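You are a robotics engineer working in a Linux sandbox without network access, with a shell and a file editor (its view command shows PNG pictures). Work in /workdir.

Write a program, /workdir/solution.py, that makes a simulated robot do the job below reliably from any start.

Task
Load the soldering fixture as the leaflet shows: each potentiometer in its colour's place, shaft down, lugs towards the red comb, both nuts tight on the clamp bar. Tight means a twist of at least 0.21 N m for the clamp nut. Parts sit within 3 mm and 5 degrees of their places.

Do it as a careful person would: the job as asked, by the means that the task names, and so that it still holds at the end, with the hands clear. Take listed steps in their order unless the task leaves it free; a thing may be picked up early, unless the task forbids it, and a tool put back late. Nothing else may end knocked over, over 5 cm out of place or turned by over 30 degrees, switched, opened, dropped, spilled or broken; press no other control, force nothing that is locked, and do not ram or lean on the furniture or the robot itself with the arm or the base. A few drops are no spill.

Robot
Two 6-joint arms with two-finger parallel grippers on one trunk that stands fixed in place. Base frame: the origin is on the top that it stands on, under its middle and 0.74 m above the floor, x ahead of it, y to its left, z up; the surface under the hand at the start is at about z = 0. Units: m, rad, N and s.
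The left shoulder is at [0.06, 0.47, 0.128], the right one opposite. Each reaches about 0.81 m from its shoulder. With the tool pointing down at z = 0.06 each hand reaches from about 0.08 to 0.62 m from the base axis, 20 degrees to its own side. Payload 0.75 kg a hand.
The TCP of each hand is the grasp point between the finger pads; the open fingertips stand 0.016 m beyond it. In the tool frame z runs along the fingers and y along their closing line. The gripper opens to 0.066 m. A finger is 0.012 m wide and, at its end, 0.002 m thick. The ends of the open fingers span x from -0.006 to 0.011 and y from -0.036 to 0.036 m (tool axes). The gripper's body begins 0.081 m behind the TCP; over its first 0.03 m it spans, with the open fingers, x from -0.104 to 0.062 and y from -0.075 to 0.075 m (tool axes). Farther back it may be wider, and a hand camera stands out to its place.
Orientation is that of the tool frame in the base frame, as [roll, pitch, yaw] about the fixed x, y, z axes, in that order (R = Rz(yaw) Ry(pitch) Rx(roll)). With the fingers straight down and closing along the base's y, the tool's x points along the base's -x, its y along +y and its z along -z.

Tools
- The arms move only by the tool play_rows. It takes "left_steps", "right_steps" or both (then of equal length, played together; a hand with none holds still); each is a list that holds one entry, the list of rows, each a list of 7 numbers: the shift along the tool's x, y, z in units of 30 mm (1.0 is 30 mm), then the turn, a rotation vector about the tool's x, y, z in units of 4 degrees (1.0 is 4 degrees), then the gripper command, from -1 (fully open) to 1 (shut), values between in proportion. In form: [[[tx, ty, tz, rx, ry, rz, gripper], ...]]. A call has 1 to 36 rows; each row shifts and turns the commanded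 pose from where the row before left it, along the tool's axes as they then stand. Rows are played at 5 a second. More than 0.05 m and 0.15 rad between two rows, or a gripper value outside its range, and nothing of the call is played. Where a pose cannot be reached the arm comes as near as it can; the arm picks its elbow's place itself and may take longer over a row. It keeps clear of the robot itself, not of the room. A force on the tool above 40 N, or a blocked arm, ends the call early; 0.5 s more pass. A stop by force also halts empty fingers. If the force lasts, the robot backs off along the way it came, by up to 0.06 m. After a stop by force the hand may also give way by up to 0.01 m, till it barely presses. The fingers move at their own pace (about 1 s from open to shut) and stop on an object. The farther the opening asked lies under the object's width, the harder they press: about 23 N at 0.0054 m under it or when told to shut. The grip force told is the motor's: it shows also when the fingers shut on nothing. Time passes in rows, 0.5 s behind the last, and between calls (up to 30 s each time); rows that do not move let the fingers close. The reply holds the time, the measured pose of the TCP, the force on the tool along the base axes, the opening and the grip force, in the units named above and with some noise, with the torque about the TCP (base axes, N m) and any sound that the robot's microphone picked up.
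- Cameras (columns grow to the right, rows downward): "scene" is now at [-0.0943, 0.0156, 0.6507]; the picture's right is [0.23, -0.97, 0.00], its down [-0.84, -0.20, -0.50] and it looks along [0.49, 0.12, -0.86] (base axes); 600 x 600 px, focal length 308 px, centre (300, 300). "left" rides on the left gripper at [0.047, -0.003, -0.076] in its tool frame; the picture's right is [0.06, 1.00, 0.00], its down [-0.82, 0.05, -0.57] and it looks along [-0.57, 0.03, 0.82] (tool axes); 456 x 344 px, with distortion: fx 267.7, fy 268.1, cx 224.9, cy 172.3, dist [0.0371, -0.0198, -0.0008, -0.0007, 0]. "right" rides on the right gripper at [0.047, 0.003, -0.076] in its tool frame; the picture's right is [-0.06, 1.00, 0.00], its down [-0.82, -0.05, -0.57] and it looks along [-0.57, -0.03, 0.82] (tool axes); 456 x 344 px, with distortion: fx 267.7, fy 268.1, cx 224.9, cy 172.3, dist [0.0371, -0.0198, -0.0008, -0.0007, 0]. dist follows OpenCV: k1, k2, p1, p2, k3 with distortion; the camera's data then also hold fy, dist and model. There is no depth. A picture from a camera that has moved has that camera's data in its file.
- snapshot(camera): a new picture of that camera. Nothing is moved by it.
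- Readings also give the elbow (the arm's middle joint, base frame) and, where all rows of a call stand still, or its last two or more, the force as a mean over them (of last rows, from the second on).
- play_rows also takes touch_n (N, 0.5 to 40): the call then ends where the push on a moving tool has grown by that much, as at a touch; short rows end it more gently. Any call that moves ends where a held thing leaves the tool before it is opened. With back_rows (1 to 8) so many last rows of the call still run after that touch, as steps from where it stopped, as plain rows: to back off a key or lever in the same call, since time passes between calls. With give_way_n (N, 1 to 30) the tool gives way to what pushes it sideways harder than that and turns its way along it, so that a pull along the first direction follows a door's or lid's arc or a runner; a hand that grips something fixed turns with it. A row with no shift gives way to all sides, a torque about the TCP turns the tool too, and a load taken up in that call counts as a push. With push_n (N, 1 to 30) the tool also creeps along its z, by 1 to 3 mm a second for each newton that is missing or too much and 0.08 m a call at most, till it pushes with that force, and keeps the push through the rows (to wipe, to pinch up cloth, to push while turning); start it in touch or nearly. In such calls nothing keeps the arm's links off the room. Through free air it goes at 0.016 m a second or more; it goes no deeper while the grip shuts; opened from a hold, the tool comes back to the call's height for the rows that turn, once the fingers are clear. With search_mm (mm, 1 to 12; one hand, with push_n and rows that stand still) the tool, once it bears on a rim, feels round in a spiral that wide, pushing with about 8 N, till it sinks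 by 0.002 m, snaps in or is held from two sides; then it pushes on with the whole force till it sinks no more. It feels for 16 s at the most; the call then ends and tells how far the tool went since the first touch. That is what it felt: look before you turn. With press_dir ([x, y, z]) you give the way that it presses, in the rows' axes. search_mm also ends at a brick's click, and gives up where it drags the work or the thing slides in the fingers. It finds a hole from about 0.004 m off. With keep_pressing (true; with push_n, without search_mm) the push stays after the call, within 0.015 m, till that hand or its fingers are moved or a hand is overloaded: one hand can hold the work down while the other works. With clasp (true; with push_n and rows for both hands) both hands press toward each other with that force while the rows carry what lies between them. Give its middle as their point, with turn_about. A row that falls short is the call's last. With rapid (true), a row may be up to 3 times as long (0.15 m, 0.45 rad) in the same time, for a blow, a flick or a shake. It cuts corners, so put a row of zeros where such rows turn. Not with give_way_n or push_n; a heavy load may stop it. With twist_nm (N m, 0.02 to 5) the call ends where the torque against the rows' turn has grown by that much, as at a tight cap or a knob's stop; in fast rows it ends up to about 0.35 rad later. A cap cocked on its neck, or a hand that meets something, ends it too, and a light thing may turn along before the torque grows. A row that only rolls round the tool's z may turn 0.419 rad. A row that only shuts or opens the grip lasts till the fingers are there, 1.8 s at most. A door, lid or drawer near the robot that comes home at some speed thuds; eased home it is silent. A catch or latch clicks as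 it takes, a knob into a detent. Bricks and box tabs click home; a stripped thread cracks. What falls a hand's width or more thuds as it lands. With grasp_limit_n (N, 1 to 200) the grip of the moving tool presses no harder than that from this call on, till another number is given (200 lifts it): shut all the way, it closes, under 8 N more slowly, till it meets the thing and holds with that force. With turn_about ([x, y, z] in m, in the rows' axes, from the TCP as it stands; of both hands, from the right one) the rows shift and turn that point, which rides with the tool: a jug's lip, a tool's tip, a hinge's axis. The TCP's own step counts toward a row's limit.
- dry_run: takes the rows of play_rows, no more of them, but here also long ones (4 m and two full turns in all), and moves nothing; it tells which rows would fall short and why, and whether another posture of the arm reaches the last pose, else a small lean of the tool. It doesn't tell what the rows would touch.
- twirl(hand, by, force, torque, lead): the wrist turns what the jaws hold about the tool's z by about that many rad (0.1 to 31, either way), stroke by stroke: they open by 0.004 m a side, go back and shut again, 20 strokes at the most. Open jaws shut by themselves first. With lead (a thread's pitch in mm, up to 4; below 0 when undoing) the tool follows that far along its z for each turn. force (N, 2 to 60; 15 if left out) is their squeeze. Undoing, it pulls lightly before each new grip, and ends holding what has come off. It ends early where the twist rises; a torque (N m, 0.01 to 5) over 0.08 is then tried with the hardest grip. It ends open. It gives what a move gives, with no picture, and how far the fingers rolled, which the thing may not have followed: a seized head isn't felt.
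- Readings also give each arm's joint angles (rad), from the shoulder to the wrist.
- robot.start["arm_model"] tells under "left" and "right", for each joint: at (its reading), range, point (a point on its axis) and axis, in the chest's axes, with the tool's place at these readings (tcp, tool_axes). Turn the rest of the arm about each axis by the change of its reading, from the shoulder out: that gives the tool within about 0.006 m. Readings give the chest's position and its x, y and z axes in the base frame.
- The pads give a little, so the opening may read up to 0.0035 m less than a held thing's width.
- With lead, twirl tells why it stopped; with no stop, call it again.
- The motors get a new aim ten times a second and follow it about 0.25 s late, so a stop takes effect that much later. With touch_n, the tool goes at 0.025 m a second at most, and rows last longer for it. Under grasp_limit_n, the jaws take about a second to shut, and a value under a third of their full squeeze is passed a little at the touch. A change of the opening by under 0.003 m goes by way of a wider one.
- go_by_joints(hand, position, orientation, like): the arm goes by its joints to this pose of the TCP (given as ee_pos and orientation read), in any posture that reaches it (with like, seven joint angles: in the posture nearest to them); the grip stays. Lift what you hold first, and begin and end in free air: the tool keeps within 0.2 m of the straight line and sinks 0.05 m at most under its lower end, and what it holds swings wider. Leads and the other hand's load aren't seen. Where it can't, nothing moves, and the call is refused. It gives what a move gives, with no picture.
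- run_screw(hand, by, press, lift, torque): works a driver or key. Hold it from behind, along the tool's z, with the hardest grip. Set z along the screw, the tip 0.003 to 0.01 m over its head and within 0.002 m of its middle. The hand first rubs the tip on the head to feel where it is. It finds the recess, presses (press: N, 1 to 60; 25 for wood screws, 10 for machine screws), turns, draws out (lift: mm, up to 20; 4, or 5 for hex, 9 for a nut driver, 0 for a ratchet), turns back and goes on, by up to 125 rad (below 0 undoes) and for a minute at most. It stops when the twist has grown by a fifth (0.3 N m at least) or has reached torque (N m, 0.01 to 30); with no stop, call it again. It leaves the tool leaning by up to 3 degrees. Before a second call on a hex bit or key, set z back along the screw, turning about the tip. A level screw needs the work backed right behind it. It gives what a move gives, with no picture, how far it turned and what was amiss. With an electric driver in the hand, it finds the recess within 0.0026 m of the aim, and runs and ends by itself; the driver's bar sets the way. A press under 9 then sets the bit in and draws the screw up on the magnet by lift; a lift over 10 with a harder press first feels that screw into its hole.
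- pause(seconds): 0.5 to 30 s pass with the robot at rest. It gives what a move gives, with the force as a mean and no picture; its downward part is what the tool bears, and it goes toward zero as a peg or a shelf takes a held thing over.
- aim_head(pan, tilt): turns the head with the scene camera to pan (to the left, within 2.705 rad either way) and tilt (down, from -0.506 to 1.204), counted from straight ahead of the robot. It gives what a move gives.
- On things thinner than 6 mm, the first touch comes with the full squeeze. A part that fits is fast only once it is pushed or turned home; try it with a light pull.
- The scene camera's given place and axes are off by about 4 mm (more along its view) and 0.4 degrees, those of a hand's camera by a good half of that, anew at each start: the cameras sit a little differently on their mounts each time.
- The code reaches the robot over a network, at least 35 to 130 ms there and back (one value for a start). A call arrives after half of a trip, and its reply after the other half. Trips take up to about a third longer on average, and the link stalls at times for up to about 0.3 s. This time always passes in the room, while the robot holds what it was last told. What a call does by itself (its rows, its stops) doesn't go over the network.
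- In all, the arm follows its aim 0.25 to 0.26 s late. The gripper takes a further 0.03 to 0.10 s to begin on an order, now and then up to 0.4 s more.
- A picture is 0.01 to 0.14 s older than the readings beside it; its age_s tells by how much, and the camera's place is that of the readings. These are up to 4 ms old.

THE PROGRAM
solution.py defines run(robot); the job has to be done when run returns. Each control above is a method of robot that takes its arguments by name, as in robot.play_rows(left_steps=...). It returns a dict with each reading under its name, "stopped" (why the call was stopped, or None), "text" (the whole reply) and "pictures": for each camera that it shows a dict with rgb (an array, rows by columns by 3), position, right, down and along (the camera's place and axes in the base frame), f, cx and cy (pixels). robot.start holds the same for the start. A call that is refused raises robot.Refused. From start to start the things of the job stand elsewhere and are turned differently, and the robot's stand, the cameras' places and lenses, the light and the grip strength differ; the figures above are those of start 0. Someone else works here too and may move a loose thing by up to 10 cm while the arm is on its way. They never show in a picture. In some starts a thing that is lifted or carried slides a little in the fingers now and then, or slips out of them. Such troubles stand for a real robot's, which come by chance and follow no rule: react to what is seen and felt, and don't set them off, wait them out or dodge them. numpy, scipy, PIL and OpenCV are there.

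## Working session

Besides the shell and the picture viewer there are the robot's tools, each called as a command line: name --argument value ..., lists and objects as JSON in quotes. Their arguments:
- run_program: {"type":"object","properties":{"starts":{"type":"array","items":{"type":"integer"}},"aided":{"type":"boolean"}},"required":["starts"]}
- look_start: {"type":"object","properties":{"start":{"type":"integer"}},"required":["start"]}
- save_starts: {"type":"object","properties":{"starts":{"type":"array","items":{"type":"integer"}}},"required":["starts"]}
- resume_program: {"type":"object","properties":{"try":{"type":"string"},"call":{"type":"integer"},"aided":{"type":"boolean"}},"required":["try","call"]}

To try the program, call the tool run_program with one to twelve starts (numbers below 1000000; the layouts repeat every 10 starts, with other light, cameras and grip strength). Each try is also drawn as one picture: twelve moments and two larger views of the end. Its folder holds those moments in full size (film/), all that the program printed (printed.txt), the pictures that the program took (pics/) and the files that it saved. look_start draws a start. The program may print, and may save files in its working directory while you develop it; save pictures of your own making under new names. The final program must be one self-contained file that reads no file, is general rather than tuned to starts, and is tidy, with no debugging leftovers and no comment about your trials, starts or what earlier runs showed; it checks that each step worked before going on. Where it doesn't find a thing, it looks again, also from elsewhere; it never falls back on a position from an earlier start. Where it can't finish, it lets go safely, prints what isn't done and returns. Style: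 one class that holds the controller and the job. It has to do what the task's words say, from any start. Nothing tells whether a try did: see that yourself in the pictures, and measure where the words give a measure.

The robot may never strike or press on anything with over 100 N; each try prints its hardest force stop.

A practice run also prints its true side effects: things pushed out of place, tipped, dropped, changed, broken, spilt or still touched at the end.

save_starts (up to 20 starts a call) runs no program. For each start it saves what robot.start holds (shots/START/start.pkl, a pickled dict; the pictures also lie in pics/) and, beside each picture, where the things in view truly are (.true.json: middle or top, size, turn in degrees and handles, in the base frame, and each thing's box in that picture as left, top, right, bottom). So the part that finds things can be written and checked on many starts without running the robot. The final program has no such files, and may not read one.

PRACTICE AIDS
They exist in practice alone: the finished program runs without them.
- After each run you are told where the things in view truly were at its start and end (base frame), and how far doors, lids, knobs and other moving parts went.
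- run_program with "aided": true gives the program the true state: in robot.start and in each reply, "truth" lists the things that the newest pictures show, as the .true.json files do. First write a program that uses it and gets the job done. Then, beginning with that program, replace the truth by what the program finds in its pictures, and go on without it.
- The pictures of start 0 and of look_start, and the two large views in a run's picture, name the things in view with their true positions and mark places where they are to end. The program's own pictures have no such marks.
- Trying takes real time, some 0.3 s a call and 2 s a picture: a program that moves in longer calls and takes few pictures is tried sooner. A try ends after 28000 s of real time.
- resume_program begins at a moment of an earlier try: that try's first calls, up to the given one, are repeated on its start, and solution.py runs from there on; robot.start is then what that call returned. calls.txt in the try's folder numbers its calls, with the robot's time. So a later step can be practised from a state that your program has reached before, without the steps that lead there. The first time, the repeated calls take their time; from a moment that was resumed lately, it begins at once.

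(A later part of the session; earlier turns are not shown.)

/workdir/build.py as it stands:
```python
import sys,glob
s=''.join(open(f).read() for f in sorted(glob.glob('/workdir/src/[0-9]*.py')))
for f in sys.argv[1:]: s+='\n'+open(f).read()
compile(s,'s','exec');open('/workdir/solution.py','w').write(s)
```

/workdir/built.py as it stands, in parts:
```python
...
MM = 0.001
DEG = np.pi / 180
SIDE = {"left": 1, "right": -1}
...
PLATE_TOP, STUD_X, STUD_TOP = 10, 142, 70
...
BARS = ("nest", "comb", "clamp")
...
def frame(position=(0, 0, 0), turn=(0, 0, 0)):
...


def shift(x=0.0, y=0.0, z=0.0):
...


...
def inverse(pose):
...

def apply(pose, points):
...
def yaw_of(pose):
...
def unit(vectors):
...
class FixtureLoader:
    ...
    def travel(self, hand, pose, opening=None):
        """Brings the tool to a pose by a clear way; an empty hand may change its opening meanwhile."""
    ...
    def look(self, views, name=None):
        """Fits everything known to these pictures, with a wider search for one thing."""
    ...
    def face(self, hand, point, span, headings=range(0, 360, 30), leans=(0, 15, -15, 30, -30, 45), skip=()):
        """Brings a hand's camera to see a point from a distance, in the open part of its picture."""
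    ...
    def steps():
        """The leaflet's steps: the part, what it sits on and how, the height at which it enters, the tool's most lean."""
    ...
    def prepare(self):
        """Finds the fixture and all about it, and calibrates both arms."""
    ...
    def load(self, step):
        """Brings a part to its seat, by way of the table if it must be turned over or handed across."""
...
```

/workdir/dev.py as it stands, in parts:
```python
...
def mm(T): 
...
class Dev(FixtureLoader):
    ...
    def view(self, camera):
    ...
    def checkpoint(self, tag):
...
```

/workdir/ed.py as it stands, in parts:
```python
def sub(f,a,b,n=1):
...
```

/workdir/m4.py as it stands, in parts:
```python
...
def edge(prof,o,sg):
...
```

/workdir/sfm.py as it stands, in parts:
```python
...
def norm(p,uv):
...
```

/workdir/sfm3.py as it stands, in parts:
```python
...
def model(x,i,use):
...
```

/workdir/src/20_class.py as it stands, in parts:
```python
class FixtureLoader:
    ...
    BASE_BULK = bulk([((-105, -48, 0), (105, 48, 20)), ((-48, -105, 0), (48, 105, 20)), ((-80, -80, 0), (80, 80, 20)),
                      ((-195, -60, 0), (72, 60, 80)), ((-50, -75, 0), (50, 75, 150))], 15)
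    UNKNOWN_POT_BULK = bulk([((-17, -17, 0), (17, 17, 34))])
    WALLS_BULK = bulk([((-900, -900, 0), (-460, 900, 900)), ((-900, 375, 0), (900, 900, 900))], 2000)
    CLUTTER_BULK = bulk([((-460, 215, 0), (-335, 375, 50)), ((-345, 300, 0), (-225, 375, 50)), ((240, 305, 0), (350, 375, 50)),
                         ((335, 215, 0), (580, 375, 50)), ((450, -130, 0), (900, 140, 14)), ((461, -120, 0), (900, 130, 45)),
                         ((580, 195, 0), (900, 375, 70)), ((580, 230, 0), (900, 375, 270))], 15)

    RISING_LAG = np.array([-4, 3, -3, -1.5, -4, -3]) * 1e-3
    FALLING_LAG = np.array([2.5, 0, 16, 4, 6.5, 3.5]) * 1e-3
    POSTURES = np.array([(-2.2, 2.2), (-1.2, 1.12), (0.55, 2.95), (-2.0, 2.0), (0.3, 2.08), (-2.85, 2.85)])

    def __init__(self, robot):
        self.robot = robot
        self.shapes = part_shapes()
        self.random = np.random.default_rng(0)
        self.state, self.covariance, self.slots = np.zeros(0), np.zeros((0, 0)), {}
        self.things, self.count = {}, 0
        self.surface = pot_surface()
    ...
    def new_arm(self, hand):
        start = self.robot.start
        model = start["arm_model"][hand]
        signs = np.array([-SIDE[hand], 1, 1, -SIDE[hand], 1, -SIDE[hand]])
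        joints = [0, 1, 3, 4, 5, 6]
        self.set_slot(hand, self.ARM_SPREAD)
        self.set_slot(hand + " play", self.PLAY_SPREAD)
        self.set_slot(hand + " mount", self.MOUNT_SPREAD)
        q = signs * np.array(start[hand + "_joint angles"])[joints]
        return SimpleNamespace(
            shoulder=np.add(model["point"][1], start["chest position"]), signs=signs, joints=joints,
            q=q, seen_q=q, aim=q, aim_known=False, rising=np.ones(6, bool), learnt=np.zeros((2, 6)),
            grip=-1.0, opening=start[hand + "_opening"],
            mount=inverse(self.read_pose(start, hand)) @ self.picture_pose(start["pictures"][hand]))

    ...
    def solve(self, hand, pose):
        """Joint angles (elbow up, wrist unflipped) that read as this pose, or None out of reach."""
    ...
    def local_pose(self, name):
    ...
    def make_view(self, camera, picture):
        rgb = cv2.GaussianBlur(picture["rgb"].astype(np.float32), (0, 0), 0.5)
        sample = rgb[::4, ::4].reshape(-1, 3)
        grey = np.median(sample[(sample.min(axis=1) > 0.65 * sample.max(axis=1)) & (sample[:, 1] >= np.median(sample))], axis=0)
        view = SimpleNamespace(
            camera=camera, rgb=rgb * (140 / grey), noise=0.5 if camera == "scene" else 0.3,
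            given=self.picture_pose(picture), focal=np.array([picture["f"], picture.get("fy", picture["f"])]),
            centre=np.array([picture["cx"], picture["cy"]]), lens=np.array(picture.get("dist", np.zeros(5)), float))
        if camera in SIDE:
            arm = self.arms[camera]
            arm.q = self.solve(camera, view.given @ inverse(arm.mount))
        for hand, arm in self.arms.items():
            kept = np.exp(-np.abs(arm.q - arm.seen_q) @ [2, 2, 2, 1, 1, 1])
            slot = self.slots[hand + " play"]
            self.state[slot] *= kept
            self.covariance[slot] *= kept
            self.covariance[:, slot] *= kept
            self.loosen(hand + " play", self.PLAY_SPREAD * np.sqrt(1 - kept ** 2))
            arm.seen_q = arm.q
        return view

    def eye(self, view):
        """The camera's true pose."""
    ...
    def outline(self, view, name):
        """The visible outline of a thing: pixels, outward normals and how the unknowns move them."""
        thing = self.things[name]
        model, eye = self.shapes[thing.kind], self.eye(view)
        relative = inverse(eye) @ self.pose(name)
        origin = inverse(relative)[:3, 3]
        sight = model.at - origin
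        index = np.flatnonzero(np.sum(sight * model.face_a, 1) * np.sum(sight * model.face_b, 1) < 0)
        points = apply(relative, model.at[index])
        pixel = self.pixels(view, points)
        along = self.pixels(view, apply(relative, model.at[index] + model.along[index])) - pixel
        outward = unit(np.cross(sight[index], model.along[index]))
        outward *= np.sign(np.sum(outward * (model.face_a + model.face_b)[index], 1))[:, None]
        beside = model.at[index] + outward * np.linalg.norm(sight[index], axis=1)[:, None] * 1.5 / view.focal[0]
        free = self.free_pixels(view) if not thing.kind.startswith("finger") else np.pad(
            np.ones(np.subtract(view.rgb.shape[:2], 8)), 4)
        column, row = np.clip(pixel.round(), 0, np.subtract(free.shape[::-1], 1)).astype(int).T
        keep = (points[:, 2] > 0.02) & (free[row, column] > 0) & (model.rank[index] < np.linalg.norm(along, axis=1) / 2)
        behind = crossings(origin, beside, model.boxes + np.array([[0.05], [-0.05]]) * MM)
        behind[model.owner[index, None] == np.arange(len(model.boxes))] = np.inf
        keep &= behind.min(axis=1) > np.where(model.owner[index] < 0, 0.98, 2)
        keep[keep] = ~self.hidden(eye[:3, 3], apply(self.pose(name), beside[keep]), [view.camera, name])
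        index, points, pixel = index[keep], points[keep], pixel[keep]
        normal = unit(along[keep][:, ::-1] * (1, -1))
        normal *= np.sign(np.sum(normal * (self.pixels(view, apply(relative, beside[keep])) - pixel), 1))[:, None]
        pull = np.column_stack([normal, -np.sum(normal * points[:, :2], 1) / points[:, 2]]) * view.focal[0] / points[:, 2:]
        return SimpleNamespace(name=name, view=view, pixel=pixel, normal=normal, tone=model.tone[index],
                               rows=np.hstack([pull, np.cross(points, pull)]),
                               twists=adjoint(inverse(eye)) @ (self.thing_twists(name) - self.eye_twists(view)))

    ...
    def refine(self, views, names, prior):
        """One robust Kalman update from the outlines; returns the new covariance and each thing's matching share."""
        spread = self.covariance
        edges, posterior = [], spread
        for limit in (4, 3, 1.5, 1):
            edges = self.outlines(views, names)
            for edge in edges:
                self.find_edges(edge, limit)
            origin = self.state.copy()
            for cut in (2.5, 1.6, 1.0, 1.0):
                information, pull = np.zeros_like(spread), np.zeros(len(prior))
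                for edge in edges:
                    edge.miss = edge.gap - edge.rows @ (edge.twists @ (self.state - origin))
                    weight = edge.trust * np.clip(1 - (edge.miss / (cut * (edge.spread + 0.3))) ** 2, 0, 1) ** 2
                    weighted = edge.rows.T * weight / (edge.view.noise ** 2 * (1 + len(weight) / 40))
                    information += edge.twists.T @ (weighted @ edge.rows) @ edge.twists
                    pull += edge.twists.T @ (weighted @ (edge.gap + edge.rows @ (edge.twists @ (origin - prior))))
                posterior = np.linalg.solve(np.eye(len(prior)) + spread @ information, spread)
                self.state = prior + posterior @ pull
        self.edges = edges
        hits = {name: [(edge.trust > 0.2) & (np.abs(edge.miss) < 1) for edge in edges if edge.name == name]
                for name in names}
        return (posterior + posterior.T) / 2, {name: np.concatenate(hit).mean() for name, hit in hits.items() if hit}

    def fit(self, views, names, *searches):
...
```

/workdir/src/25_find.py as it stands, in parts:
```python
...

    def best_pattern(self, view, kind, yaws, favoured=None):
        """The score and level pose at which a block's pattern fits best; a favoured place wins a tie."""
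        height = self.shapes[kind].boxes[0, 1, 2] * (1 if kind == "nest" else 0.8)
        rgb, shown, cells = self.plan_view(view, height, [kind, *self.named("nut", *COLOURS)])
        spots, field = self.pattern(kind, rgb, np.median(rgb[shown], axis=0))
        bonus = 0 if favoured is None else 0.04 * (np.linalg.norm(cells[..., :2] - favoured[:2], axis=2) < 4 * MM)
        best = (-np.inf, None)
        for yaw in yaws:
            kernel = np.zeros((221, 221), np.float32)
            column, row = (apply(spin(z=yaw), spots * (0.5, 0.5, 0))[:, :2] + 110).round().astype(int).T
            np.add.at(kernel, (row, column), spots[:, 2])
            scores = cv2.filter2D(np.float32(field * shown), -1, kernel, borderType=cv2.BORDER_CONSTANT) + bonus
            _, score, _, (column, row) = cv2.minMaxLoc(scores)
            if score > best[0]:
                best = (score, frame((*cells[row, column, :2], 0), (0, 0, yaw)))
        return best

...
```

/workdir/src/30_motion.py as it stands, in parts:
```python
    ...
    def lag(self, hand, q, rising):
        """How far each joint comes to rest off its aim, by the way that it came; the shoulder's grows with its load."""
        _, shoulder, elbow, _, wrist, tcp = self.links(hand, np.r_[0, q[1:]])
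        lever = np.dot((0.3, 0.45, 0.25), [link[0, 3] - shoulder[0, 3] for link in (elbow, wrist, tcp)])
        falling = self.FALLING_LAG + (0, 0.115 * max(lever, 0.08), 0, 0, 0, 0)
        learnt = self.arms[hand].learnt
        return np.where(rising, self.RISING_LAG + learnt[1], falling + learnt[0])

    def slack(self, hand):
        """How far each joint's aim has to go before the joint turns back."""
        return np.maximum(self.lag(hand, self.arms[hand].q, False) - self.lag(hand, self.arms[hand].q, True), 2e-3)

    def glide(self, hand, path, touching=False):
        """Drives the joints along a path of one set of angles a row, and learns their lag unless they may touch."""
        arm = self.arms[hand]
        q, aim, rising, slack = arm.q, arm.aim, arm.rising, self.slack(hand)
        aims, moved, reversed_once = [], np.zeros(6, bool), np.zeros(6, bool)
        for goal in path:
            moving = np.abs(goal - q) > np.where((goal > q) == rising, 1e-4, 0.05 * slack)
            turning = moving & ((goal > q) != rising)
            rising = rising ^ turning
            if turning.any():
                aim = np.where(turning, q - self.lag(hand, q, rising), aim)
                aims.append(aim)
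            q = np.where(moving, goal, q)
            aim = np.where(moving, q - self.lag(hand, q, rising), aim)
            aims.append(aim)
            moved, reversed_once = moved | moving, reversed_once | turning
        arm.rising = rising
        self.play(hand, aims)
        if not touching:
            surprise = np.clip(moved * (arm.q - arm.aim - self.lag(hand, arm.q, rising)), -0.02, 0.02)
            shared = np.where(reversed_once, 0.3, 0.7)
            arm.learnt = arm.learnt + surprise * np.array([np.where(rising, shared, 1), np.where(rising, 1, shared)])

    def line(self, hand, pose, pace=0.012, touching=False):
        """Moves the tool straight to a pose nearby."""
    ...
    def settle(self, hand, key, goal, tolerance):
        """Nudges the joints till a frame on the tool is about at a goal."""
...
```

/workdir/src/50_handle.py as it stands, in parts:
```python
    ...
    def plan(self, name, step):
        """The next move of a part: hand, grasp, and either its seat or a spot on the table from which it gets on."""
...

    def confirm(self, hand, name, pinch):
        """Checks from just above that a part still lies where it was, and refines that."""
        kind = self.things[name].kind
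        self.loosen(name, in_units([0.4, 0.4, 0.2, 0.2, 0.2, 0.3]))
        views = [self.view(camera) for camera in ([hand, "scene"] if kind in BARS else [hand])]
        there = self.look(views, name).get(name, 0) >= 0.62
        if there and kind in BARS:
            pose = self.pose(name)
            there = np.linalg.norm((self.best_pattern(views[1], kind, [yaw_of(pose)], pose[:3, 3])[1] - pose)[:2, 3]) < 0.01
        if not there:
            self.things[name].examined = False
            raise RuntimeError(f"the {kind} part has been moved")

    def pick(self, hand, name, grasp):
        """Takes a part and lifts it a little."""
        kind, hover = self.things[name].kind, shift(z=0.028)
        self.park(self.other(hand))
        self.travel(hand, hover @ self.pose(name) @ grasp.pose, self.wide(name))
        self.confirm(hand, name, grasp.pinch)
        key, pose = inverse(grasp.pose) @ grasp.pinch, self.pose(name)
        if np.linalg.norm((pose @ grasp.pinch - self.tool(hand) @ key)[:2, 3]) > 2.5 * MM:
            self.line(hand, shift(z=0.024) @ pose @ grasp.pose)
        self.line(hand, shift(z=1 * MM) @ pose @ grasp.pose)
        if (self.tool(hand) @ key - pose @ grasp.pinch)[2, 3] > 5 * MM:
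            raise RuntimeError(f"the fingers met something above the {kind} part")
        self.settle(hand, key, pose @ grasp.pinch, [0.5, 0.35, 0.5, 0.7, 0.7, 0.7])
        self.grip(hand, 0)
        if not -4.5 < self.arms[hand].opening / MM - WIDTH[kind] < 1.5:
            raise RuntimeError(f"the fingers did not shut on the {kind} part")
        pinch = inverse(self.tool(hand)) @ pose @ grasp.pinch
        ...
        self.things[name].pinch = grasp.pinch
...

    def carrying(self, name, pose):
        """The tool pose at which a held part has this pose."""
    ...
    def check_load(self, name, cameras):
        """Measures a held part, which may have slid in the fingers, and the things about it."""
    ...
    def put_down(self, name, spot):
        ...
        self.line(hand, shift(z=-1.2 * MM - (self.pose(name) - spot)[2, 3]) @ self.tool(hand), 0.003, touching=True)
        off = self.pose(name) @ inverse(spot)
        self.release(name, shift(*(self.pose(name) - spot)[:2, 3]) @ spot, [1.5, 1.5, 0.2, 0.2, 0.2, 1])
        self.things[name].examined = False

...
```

View /workdir/tmp/a.png

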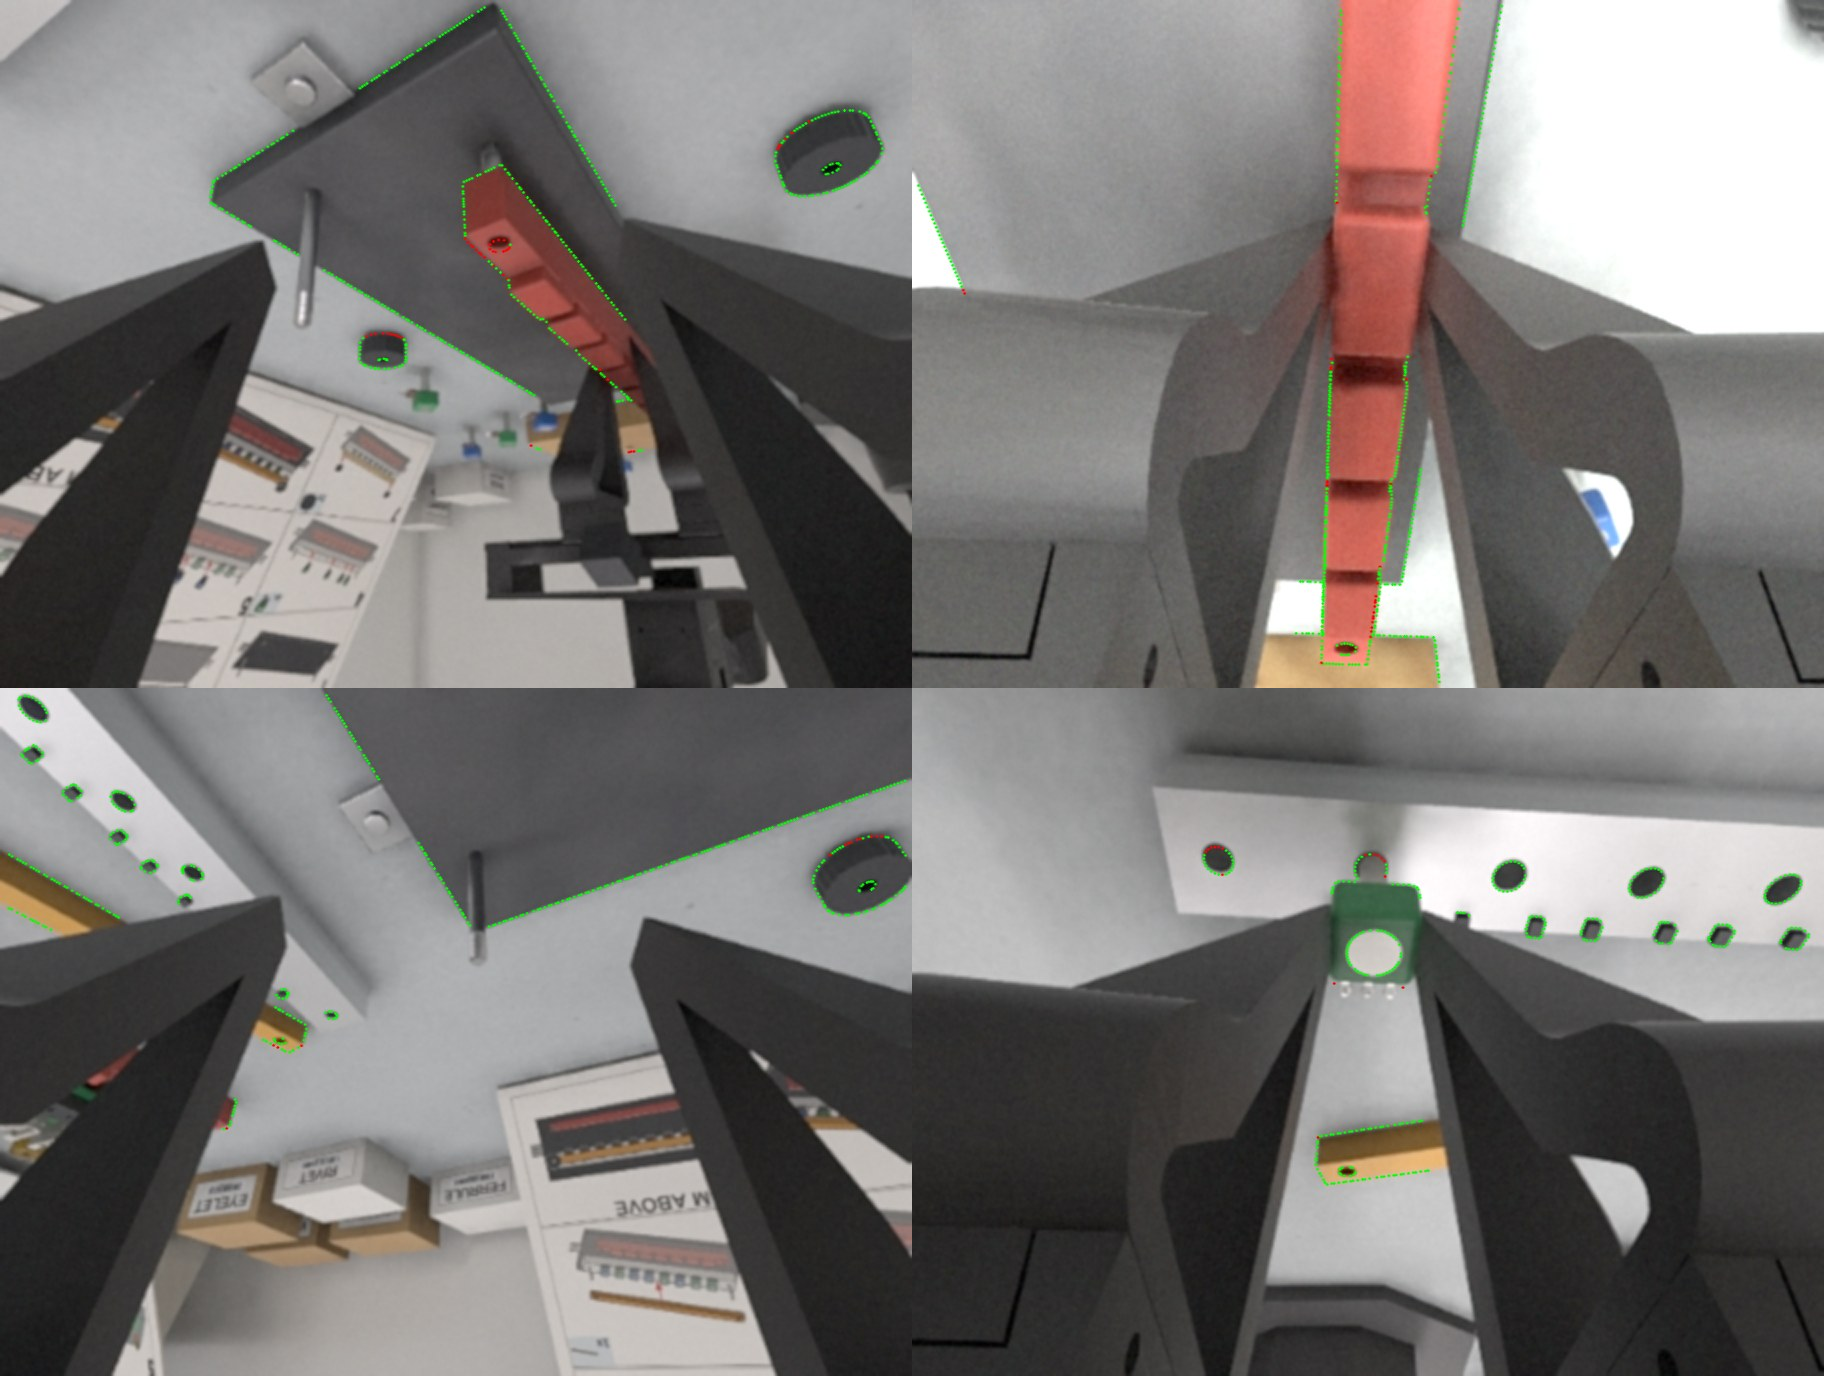

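```bash
cd /workdir && python - <<'EOF'
from ed import sub
sub('20_class.py','''        if camera in SIDE:
            arm = self.arms[camera]
            arm.q = self.solve(camera, view.given @ inverse(arm.mount))
''','')
sub('20_class.py','''        return SimpleNamespace(name=name, view=view, pixel=pixel, normal=normal, tone=model.tone[index],
''','''        return SimpleNamespace(name=name, view=view, pixel=pixel, normal=normal, tone=model.tone[index],
                               crosswise=np.abs(unit(model.along[index])[:, 0]) < 0.5,
''')
sub('20_class.py','''        hits = {name: [(edge.trust > 0.2) & (np.abs(edge.miss) < 1) for edge in edges if edge.name == name]
                for name in names}
        return (posterior + posterior.T) / 2, {name: np.concatenate(hit).mean() for name, hit in hits.items() if hit}
''','''        return (posterior + posterior.T) / 2, {name: self.share([edge for edge in edges if edge.name == name])
                                               for name in dict.fromkeys(edge.name for edge in edges)}

    def share(self, edges):
        """The share of one thing's outline that matches; a bar's long edges do not make up for its ends."""
        hits = np.concatenate([(edge.trust > 0.2) & (np.abs(edge.miss) < 1) for edge in edges])
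        ends = hits[np.concatenate([edge.crosswise for edge in edges])]
        return min(hits.mean(), ends.mean() + 0.25 if self.things[edges[0].name].kind in BARS and len(ends) > 12 else 1)
''')
sub('50_handle.py','''    def confirm(self, hand, name, pinch):''','''    def confirm(self, hand, name):''')
sub('50_handle.py','''        there = self.look(views, name).get(name, 0) >= 0.62
        if there and kind in BARS:
            pose = self.pose(name)
            there = np.linalg.norm((self.best_pattern(views[1], kind, [yaw_of(pose)], pose[:3, 3])[1] - pose)[:2, 3]) < 0.01
        if not there:
''','''        if self.look(views, name).get(name, 0) < 0.62:
''')
sub('50_handle.py','self.confirm(hand, name, grasp.pinch)','self.confirm(hand, name)')
sub('50_handle.py','''        off = self.pose(name) @ inverse(spot)
''','')
sub('25_find.py','''    def best_pattern(self, view, kind, yaws, favoured=None):
        """The score and level pose at which a block's pattern fits best; a favoured place wins a tie."""''','''    def best_pattern(self, view, kind, yaws):
        """The score and level pose at which a block's pattern fits best."""''')
sub('25_find.py','''        bonus = 0 if favoured is None else 0.04 * (np.linalg.norm(cells[..., :2] - favoured[:2], axis=2) < 4 * MM)
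''','')
sub('25_find.py',' + bonus','')
# lag
sub('20_class.py','''    RISING_LAG = np.array([-4, 3, -3, -1.5, -4, -3]) * 1e-3
    FALLING_LAG = np.array([2.5, 0, 16, 4, 6.5, 3.5]) * 1e-3
''','''    RISING_LAG = np.array([-2.5, 0, -3.5, -2, -3, -1.5]) * 1e-3
    FALLING_LAG = np.array([2.5, 4, 10.5, 3, 5.5, 3]) * 1e-3
''')
sub('20_class.py','learnt=np.zeros((2, 6))','learnt=np.zeros(6)')
sub('30_motion.py','''        falling = self.FALLING_LAG + (0, 0.115 * max(lever, 0.08), 0, 0, 0, 0)
        learnt = self.arms[hand].learnt
        return np.where(rising, self.RISING_LAG + learnt[1], falling + learnt[0])
''','''        sag = np.eye(6)[1] * max(lever, 0.08)
        return self.arms[hand].learnt + np.where(rising, self.RISING_LAG + 0.015 * sag, self.FALLING_LAG + 0.108 * sag)
''')
sub('30_motion.py','''        return np.maximum(self.lag(hand, self.arms[hand].q, False) - self.lag(hand, self.arms[hand].q, True), 2e-3)
''','''        return self.lag(hand, self.arms[hand].q, False) - self.lag(hand, self.arms[hand].q, True)
''')
sub('30_motion.py','aims, moved, reversed_once = [], np.zeros(6, bool), np.zeros(6, bool)','aims, moved = [], np.zeros(6, bool)')
sub('30_motion.py','moved, reversed_once = moved | moving, reversed_once | turning','moved |= moving')
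sub('30_motion.py','''            surprise = np.clip(moved * (arm.q - arm.aim - self.lag(hand, arm.q, rising)), -0.02, 0.02)
            shared = np.where(reversed_once, 0.3, 0.7)
            arm.learnt = arm.learnt + surprise * np.array([np.where(rising, shared, 1), np.where(rising, 1, shared)])
''','''            surprise = moved * (arm.q - arm.aim - self.lag(hand, arm.q, rising))
            arm.learnt = arm.learnt + 0.5 * np.clip(surprise, -0.02, 0.02)
''')
EOF
cat > e2.py <<'EOF'
RESUME=None
def experiment(L):
    L.prepare();L.todo=L.steps();L.checkpoint('prepared')
    step=L.todo[0];name='nest'
    move=L.plan(name,step);L.pick(move.hand,name,move.grasp);seat=move.seat
    at=lambda h,x=0,y=0,a=0: shift(z=h)@L.pose(step.base)@seat@frame((x*MM,y*MM,0),(0,0,a*DEG))
    L.travel('left',L.carrying(name,at(step.rise+0.014)))
    end=apply(at(step.rise),(STUD_X*MM*seat[0,0],0,0))
    L.face('right',end,0.17,range(30,151,15),(30,20,40,50),[name,'plate','nest','comb'])
    cams=['left','right','scene']
    L.check_load(name,cams)
    L.line('left',L.carrying(name,at(step.rise+0.005)),0.005)
    L.check_load(name,cams)
    L.checkpoint('above')
    for x,y,a in [(0,0,0),(0,0,0),(0,0,0),(0,1,0),(0,-1,0),(1,0,0),(-1,0,0),(0,0,.4),(0,0,-.4),(0,2,0),(0,-2,0),(2,0,0),(-2,0,0)]:
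        L.settle('left',L.local_pose(name),at(step.rise+0.003,x,y,a),[.3,.3,1,.5,.2,.1])
        b=mm(inverse(at(step.rise))@L.pose(name))
        L.line('left',L.carrying(name,at(step.rise-0.007,x,y,a)),0.003,touching=True)
        print('TRY',x,y,a,'from',b,'to',mm(inverse(at(step.rise))@L.pose(name)),L.robot.last['left_wrist_force'],L.robot.last['left_wrist_torque'])
        L.line('left',L.carrying(name,at(step.rise+0.008)),0.005,touching=True)
        L.check_load(name,['left','right'])
EOF
python build.py dev.py e2.py
```

```text
(no output)
```

run_program --starts '[0]'

```text
start 0: the program ran to its end; ended at 59 s after 33 calls; force stops 0; side effects: row nest is still touched; picture: runs/008_start0/film.png
truly, at the start (base frame, m): nest bar middle [0.205, -0.105, 0.013], turned -4.0 degrees; clamp bar middle [0.225, -0.197, 0.007], turned 13.0 degrees; lead comb middle [0.294, -0.278, 0.014], turned -177.0 degrees; green potentiometer middle [0.141, 0.342, 0.016], turned 21.0 degrees; green potentiometer middle [0.395, 0.313, 0.016], turned 61.0 degrees; blue potentiometer middle [0.352, 0.523, 0.016], turned 94.0 degrees; green potentiometer middle [0.389, 0.175, 0.016], turned 38.0 degrees; blue potentiometer middle [0.44, 0.332, 0.016], turned -13.0 degrees; blue potentiometer middle [0.343, 0.28, 0.016], turned 44.0 degrees; green potentiometer middle [0.247, 0.542, 0.016], turned 86.0 degrees; blue potentiometer middle [0.157, 0.233, 0.016], turned -151.0 degrees; clamp nut middle [0.138, 0.082, 0.008], turned 68.0 degrees; clamp nut middle [0.377, 0.122, 0.008], turned 94.0 degrees; thumb nut middle [0.403, -0.468, 0.008], turned 90.0 degrees; thumb nut middle [0.338, -0.468, 0.008], turned 90.0 degrees; spacer middle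 [0.273, -0.468, 0.017], turned 90.0 degrees
truly, at the end (base frame, m): nest bar middle [0.201, -0.068, 0.038], turned -4.0 degrees; clamp bar middle [0.225, -0.197, 0.007], turned 13.0 degrees; lead comb middle [0.294, -0.278, 0.014], turned -177.0 degrees; green potentiometer middle [0.141, 0.342, 0.016], turned 21.0 degrees; green potentiometer middle [0.395, 0.313, 0.016], turned 61.0 degrees; blue potentiometer middle [0.352, 0.523, 0.016], turned 94.0 degrees; green potentiometer middle [0.389, 0.175, 0.016], turned 38.0 degrees; blue potentiometer middle [0.44, 0.332, 0.016], turned -13.0 degrees; blue potentiometer middle [0.343, 0.28, 0.016], turned 44.0 degrees; green potentiometer middle [0.247, 0.542, 0.016], turned 86.0 degrees; blue potentiometer middle [0.157, 0.233, 0.016], turned -151.0 degrees; clamp nut middle [0.138, 0.082, 0.008], turned 68.0 degrees; clamp nut middle [0.377, 0.122, 0.008], turned 94.0 degrees; dimmer board middle [0.308, -0.365, 0.029], turned 0.0 degrees; spacer middle [0.273, -0.468, 0.017], turned 90.0 degrees; thumb nut middle [0.338, -0.468, 0.008], turned 90.0 degrees
 199.37 -105.72   49.35] [-1.38  0.98  0.59  0.2   1.56  1.83] 0.3
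[22 46s]   glide l 28  dq [ 1.09  3.07 -3.88 -1.62  4.94  2.42] miss mm [ 0.24  0.55 -0.71] F [-1.6, 9.2, -1.3]
[24 46s]   fit 20 ['left', 'scene'] {'plate': 1.0, 'nest': 0.99, 'clamp': 1.0, 'rack': 1.0, 'comb': 0.96, 'nut 10': 1.0} dl 1.17 -0.83 1.20 -0.09 -0.14 -0.11
[25 48s]   glide l 1  dq [ 0.01 -1.32  4.89  4.02  0.44  2.15] miss mm [ 0.61  1.08 -0.59] F [-1.3, 9.8, -0.1]
[26 49s]   glide l 4  dq [ -2.27   8.58 -17.05  -3.94   9.94  -3.36] miss mm [-1.89 -1.24 -0.06] F [0.8, -1.4, 0.8]
[27 50s]   glide l 1  dq [ -0.64   0.92  13.12   1.61 -12.12   0.47] miss mm [-0.17  0.49 -4.43] F [-1.2, 7.2, 0.1]
[28 51s]   glide l 1  dq [-0.07  0.8  -7.04  2.76  4.98 -3.71] miss mm [ 0.58 -0.34  1.75] F [-1.2, 6.9, -0.2]
[29 52s]   glide l 1  dq [-3.22  0.39 -2.72  2.29  2.48  1.26] miss mm [-1.4  -0.43  0.65] F [-1.9, 7.7, -0.7]
[30 53s]   glide l 1  dq [ 2.18 -0.52  5.71 -5.86 -4.37  1.44] miss mm [ 0.06  0.4  -1.61] F [-1.3, -3.3, 0.9]
[31 55s]   grip left 0 0.0277 23.1
[32 56s]   glide l 5  dq [-0.31  2.31 18.99  1.15 -6.35  4.34] miss mm [-0.41  2.55 -7.08] F [0.7, -0.9, -8.2]
[32 56s]   route left 0.018 3 [296.48 134.17 103.53] [-0.9   0.17  1.78 -0.09  1.1  -2.41] 0.4
   !! play_rows ['t: 58.9', 'stops so far: 1', 'stopped in row 8 (left hand): the arm was blocked; the commanded pose is now the measured one']
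Traceback (most recent call last):
  File "solution.py", line 1577, in run
    try: experiment(L)
         ~~~~~~~~~~^^^
  File "solution.py", line 1587, in experiment
    L.travel('left',L.carrying(name,at(step.rise+0.014)))
    ~~~~~~~~^^^^^^^^^^^^^^^^^^^^^^^^^^^^^^^^^^^^^^^^^^^^^
  File "solution.py", line 1160, in travel
    self.glide(hand, [a + (b - a) * share for a, b in zip(chain, chain[1:])
    ~~~~~~~~~~^^^^^^^^^^^^^^^^^^^^^^^^^^^^^^^^^^^^^^^^^^^^^^^^^^^^^^^^^^^^^
  File "solution.py", line 1555, in glide
    super().glide(hand, path, touching)
    ~~~~~~~~~~~~~^^^^^^^^^^^^^^^^^^^^^^
  File "solution.py", line 1024, in glide
    self.play(hand, aims)
    ~~~~~~~~~^^^^^^^^^^^^
  File "solution.py", line 983, in play
    raise RuntimeError(f"the {hand} arm stopped: {reply['stopped']}")
RuntimeError: the left arm stopped: stopped in row 8 (left hand): the arm was blocked; the commanded pose is now the measured one
```

```bash
cd /workdir && grep -n "glide\|fit 1[2-9]" runs/008_start0/printed.txt | head -40; python - <<'EOF'
import pickle,numpy as np
s,log=pickle.load(open('/workdir/runs/008_start0/log.pkl','rb'))
print(log[-1][2]['text']);print(np.round(log[-1][1]['left_steps'][0][:12],2))
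print(log[-2][2]['text'])
EOF
```

```text
7:[2 4s]   glide r 5  dq [-0.1  -4.28 15.    2.03 -7.47 -1.25] miss mm [-1.51  0.1  -3.28] F [-0.2, -0.5, -3.1]
15:[4 12s]   glide r 11  dq [ -1.62   4.52 -12.32  -0.08   7.88   0.14] miss mm [1.05 0.83 1.98] F [-1.5, -4.8, -2.7]
16:[5 12s]   fit 12 ['right'] {'plate': 1.0, 'nest': 0.95, 'comb': 0.99, 'clamp': 0.98, 'nut 9': 1.0, 'nut 10': 1.0} dr 4.14 -3.45 0.06 -0.03 0.60 1.86
18:[6 14s]   glide r 7  dq [ -7.25  -1.34  -5.04   7.72   4.73 -13.71] miss mm [ 1.84 -0.53  1.71] F [0.1, 1.1, 3.0]
19:[7 14s]   fit 13 ['right'] {'plate': 1.0, 'nest': 0.98, 'clamp': 1.0, 'nut 9': 0.98} dr -0.08 0.52 0.20 0.01 0.21 0.19
21:[8 16s]   glide r 7  dq [  3.95  -7.73  12.97  -5.96 -11.53   8.61] miss mm [-0.98 -1.02 -0.9 ] F [-2.1, -4.3, -1.1]
22:[9 16s]   fit 14 ['right'] {'plate': 1.0, 'nest': 1.0, 'comb': 0.94, 'clamp': 0.71, 'nut 9': 0.93} dr -0.26 0.07 0.14 0.02 -0.02 -0.02
24:[10 20s]   glide r 12  dq [ 0.65  5.23 -3.46 -4.78  0.9  -0.69] miss mm [ 0.97  0.52 -0.95] F [2.1, 4.4, 0.8]
25:[11 20s]   fit 15 ['right'] {'plate': 1.0, 'nest': 1.0, 'nut 10': 0.94} dr 0.39 -0.58 0.56 -0.03 -0.08 0.07
27:[12 24s]   glide r 17  dq [-3.74  7.38 -0.55  1.96  0.24 -8.01] miss mm [ 1.26 -0.41 -1.86] F [0.5, -0.2, -2.2]
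29:[14 27s]   glide l 6  dq [  5.27 -14.29  15.51  -0.22  -4.89   7.53] miss mm [-2.3   2.98 -0.24] F [-2.2, 1.4, -2.3]
30:[15 27s]   fit 16 ['left'] {'plate': 0.93, 'rack': 0.99} dl 4.00 -11.48 1.44 2.60 -0.84 0.32
32:[16 32s]   glide l 16  dq [ -8.96   6.88  -8.2    3.69   0.4  -15.16] miss mm [ 1.27 -2.09  0.61] F [4.6, -1.0, 0.9]
33:[17 32s]   fit 17 ['left'] {'plate': 0.95, 'rack': 1.0, 'nest': 0.71, 'comb': 0.77, 'clamp': 0.54, 'nut 9': 0.91, 'nut 10': 0.93} dl 2.74 -0.83 -0.81 -0.33 -0.17 0.07
35:[18 36s]   glide l 16  dq [ 2.93  1.14 -0.38 -2.61 -1.29  7.21] miss mm [ 0.59  0.06 -0.23] F [-2.6, 1.8, -1.2]
36:[19 36s]   fit 18 ['left'] {'plate': 0.89, 'rack': 1.0} dl 0.96 -0.38 0.25 0.07 -0.14 -0.00
38:[20 39s]   glide l 10  dq [ 0.35  7.62 -7.07 -2.77  3.63 -1.56] miss mm [ 0.1  -1.13 -1.65] F [-0.5, 4.3, -0.3]
39:[21 39s]   fit 19 ['left'] {'plate': 1.0, 'nest': 1.0, 'comb': 0.82, 'clamp': 0.96, 'nut 9': 0.79} dl -4.19 5.20 2.07 -0.58 0.04 -0.16
43:[22 46s]   glide l 28  dq [ 1.09  3.07 -3.88 -1.62  4.94  2.42] miss mm [ 0.24  0.55 -0.71] F [-1.6, 9.2, -1.3]
45:[25 48s]   glide l 1  dq [ 0.01 -1.32  4.89  4.02  0.44  2.15] miss mm [ 0.61  1.08 -0.59] F [-1.3, 9.8, -0.1]
46:[26 49s]   glide l 4  dq [ -2.27   8.58 -17.05  -3.94   9.94  -3.36] miss mm [-1.89 -1.24 -0.06] F [0.8, -1.4, 0.8]
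47:[27 50s]   glide l 1  dq [ -0.64   0.92  13.12   1.61 -12.12   0.47] miss mm [-0.17  0.49 -4.43] F [-1.2, 7.2, 0.1]
48:[28 51s]   glide l 1  dq [-0.07  0.8  -7.04  2.76  4.98 -3.71] miss mm [ 0.58 -0.34  1.75] F [-1.2, 6.9, -0.2]
49:[29 52s]   glide l 1  dq [-3.22  0.39 -2.72  2.29  2.48  1.26] miss mm [-1.4  -0.43  0.65] F [-1.9, 7.7, -0.7]
50:[30 53s]   glide l 1  dq [ 2.18 -0.52  5.71 -5.86 -4.37  1.44] miss mm [ 0.06  0.4  -1.61] F [-1.3, -3.3, 0.9]
52:[32 56s]   glide l 5  dq [-0.31  2.31 18.99  1.15 -6.35  4.34] miss mm [-0.41  2.55 -7.08] F [0.7, -0.9, -8.2]
63:    self.glide(hand, [a + (b - a) * share for a, b in zip(chain, chain[1:])
67:  File "solution.py", line 1555, in glide
68:    super().glide(hand, path, touching)
70:  File "solution.py", line 1024, in glide
t: 58.9
left_ee_pos: [0.2034, -0.0621, 0.0472]
left_orientation: [-2.934, -0.147, -0.096]
left_wrist_force: [-0.3, -0.2, -4.1]
left_wrist_torque: [0.03, 0.01, 0.01]
left_opening: 0.0277
left_grip_force: 23.1
left_joint angles: [1.379, 0.97, 0.0, 0.625, -0.199, 1.703, -1.855]
left_elbow: [0.1142, 0.1942, 0.2479]
right_ee_pos: [0.3314, -0.4194, 0.2845]
right_orientation: [-3.138, 0.018, -3.108]
right_wrist_force: [1.3, 0.3, 0.6]
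right_wrist_torque: [-0.03, 0.08, 0.0]
right_opening: 0.066
right_grip_force: 0.1
right_joint angles: [0.188, -0.271, 0.0, 1.67, -0.007, 1.726, 0.154]
right_elbow: [0.0379, -0.4738, 0.433]
left joints allow a turn about the tool's z of: [1.047, -4.887]
chest position: [-0.0, -0.0, 0.1278]
chest axes: [[1.0, 0.0, 0.0], [0.0, 1.0, 0.0], [0.0, 0.0, 1.0]]
head pan, tilt: [0.234, 1.044]
stops so far: 1
stopped in row 8 (left hand): the arm was blocked; the commanded pose is now the measured one
[[-0.08 -0.13  0.23  0.32 -0.08  0.07  1.  ]
 [ 0.04 -0.09 -0.31 -0.02  0.    0.03  1.  ]
 [ 0.04 -0.01 -0.    0.02  0.08 -0.    1.  ]
 [ 0.09 -0.24 -0.67  0.01  0.   -0.01  1.  ]
 [ 0.11 -0.41 -0.98  0.02 -0.01 -0.02  1.  ]
 [ 0.09 -0.46 -0.95  0.02 -0.01 -0.02  1.  ]
 [ 0.07 -0.51 -0.92  0.02 -0.02 -0.02  1.  ]
 [ 0.03 -0.37 -0.59  0.01 -0.01 -0.01  1.  ]
 [ 0.01 -0.19 -0.29  0.01 -0.01 -0.01  1.  ]
 [-0.01  0.06 -0.   -0.14 -0.03 -0.05  1.  ]
 [ 0.06 -0.03  0.04 -0.01 -0.03 -0.68  1.  ]
 [ 0.12 -0.07  0.08 -0.02 -0.07 -1.37  1.  ]]
t: 56.5
left_ee_pos: [0.207, -0.0953, 0.0421]
left_orientation: [-3.072, -0.187, -0.08]
left_wrist_force: [0.7, -0.9, -8.2]
left_wrist_torque: [-0.1, 0.05, -0.05]
left_opening: 0.0277
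left_grip_force: 23.1
left_joint angles: [1.384, 1.016, 0.0, 0.548, -0.199, 1.597, -1.834]
left_elbow: [0.1129, 0.1891, 0.236]
right_ee_pos: [0.3315, -0.4194, 0.2844]
right_orientation: [-3.138, 0.018, -3.108]
right_wrist_force: [1.2, 0.9, 0.4]
right_wrist_torque: [-0.03, 0.01, 0.03]
right_opening: 0.066
right_grip_force: 0.1
right_joint angles: [0.188, -0.271, 0.0, 1.67, -0.007, 1.726, 0.154]
right_elbow: [0.0379, -0.4738, 0.433]
left joints allow a turn about the tool's z of: [1.222, -4.887]
chest position: [-0.0, -0.0, 0.1278]
chest axes: [[1.0, 0.0, 0.0], [0.0, 1.0, 0.0], [0.0, 0.0, 1.0]]
head pan, tilt: [0.234, 1.044]
```

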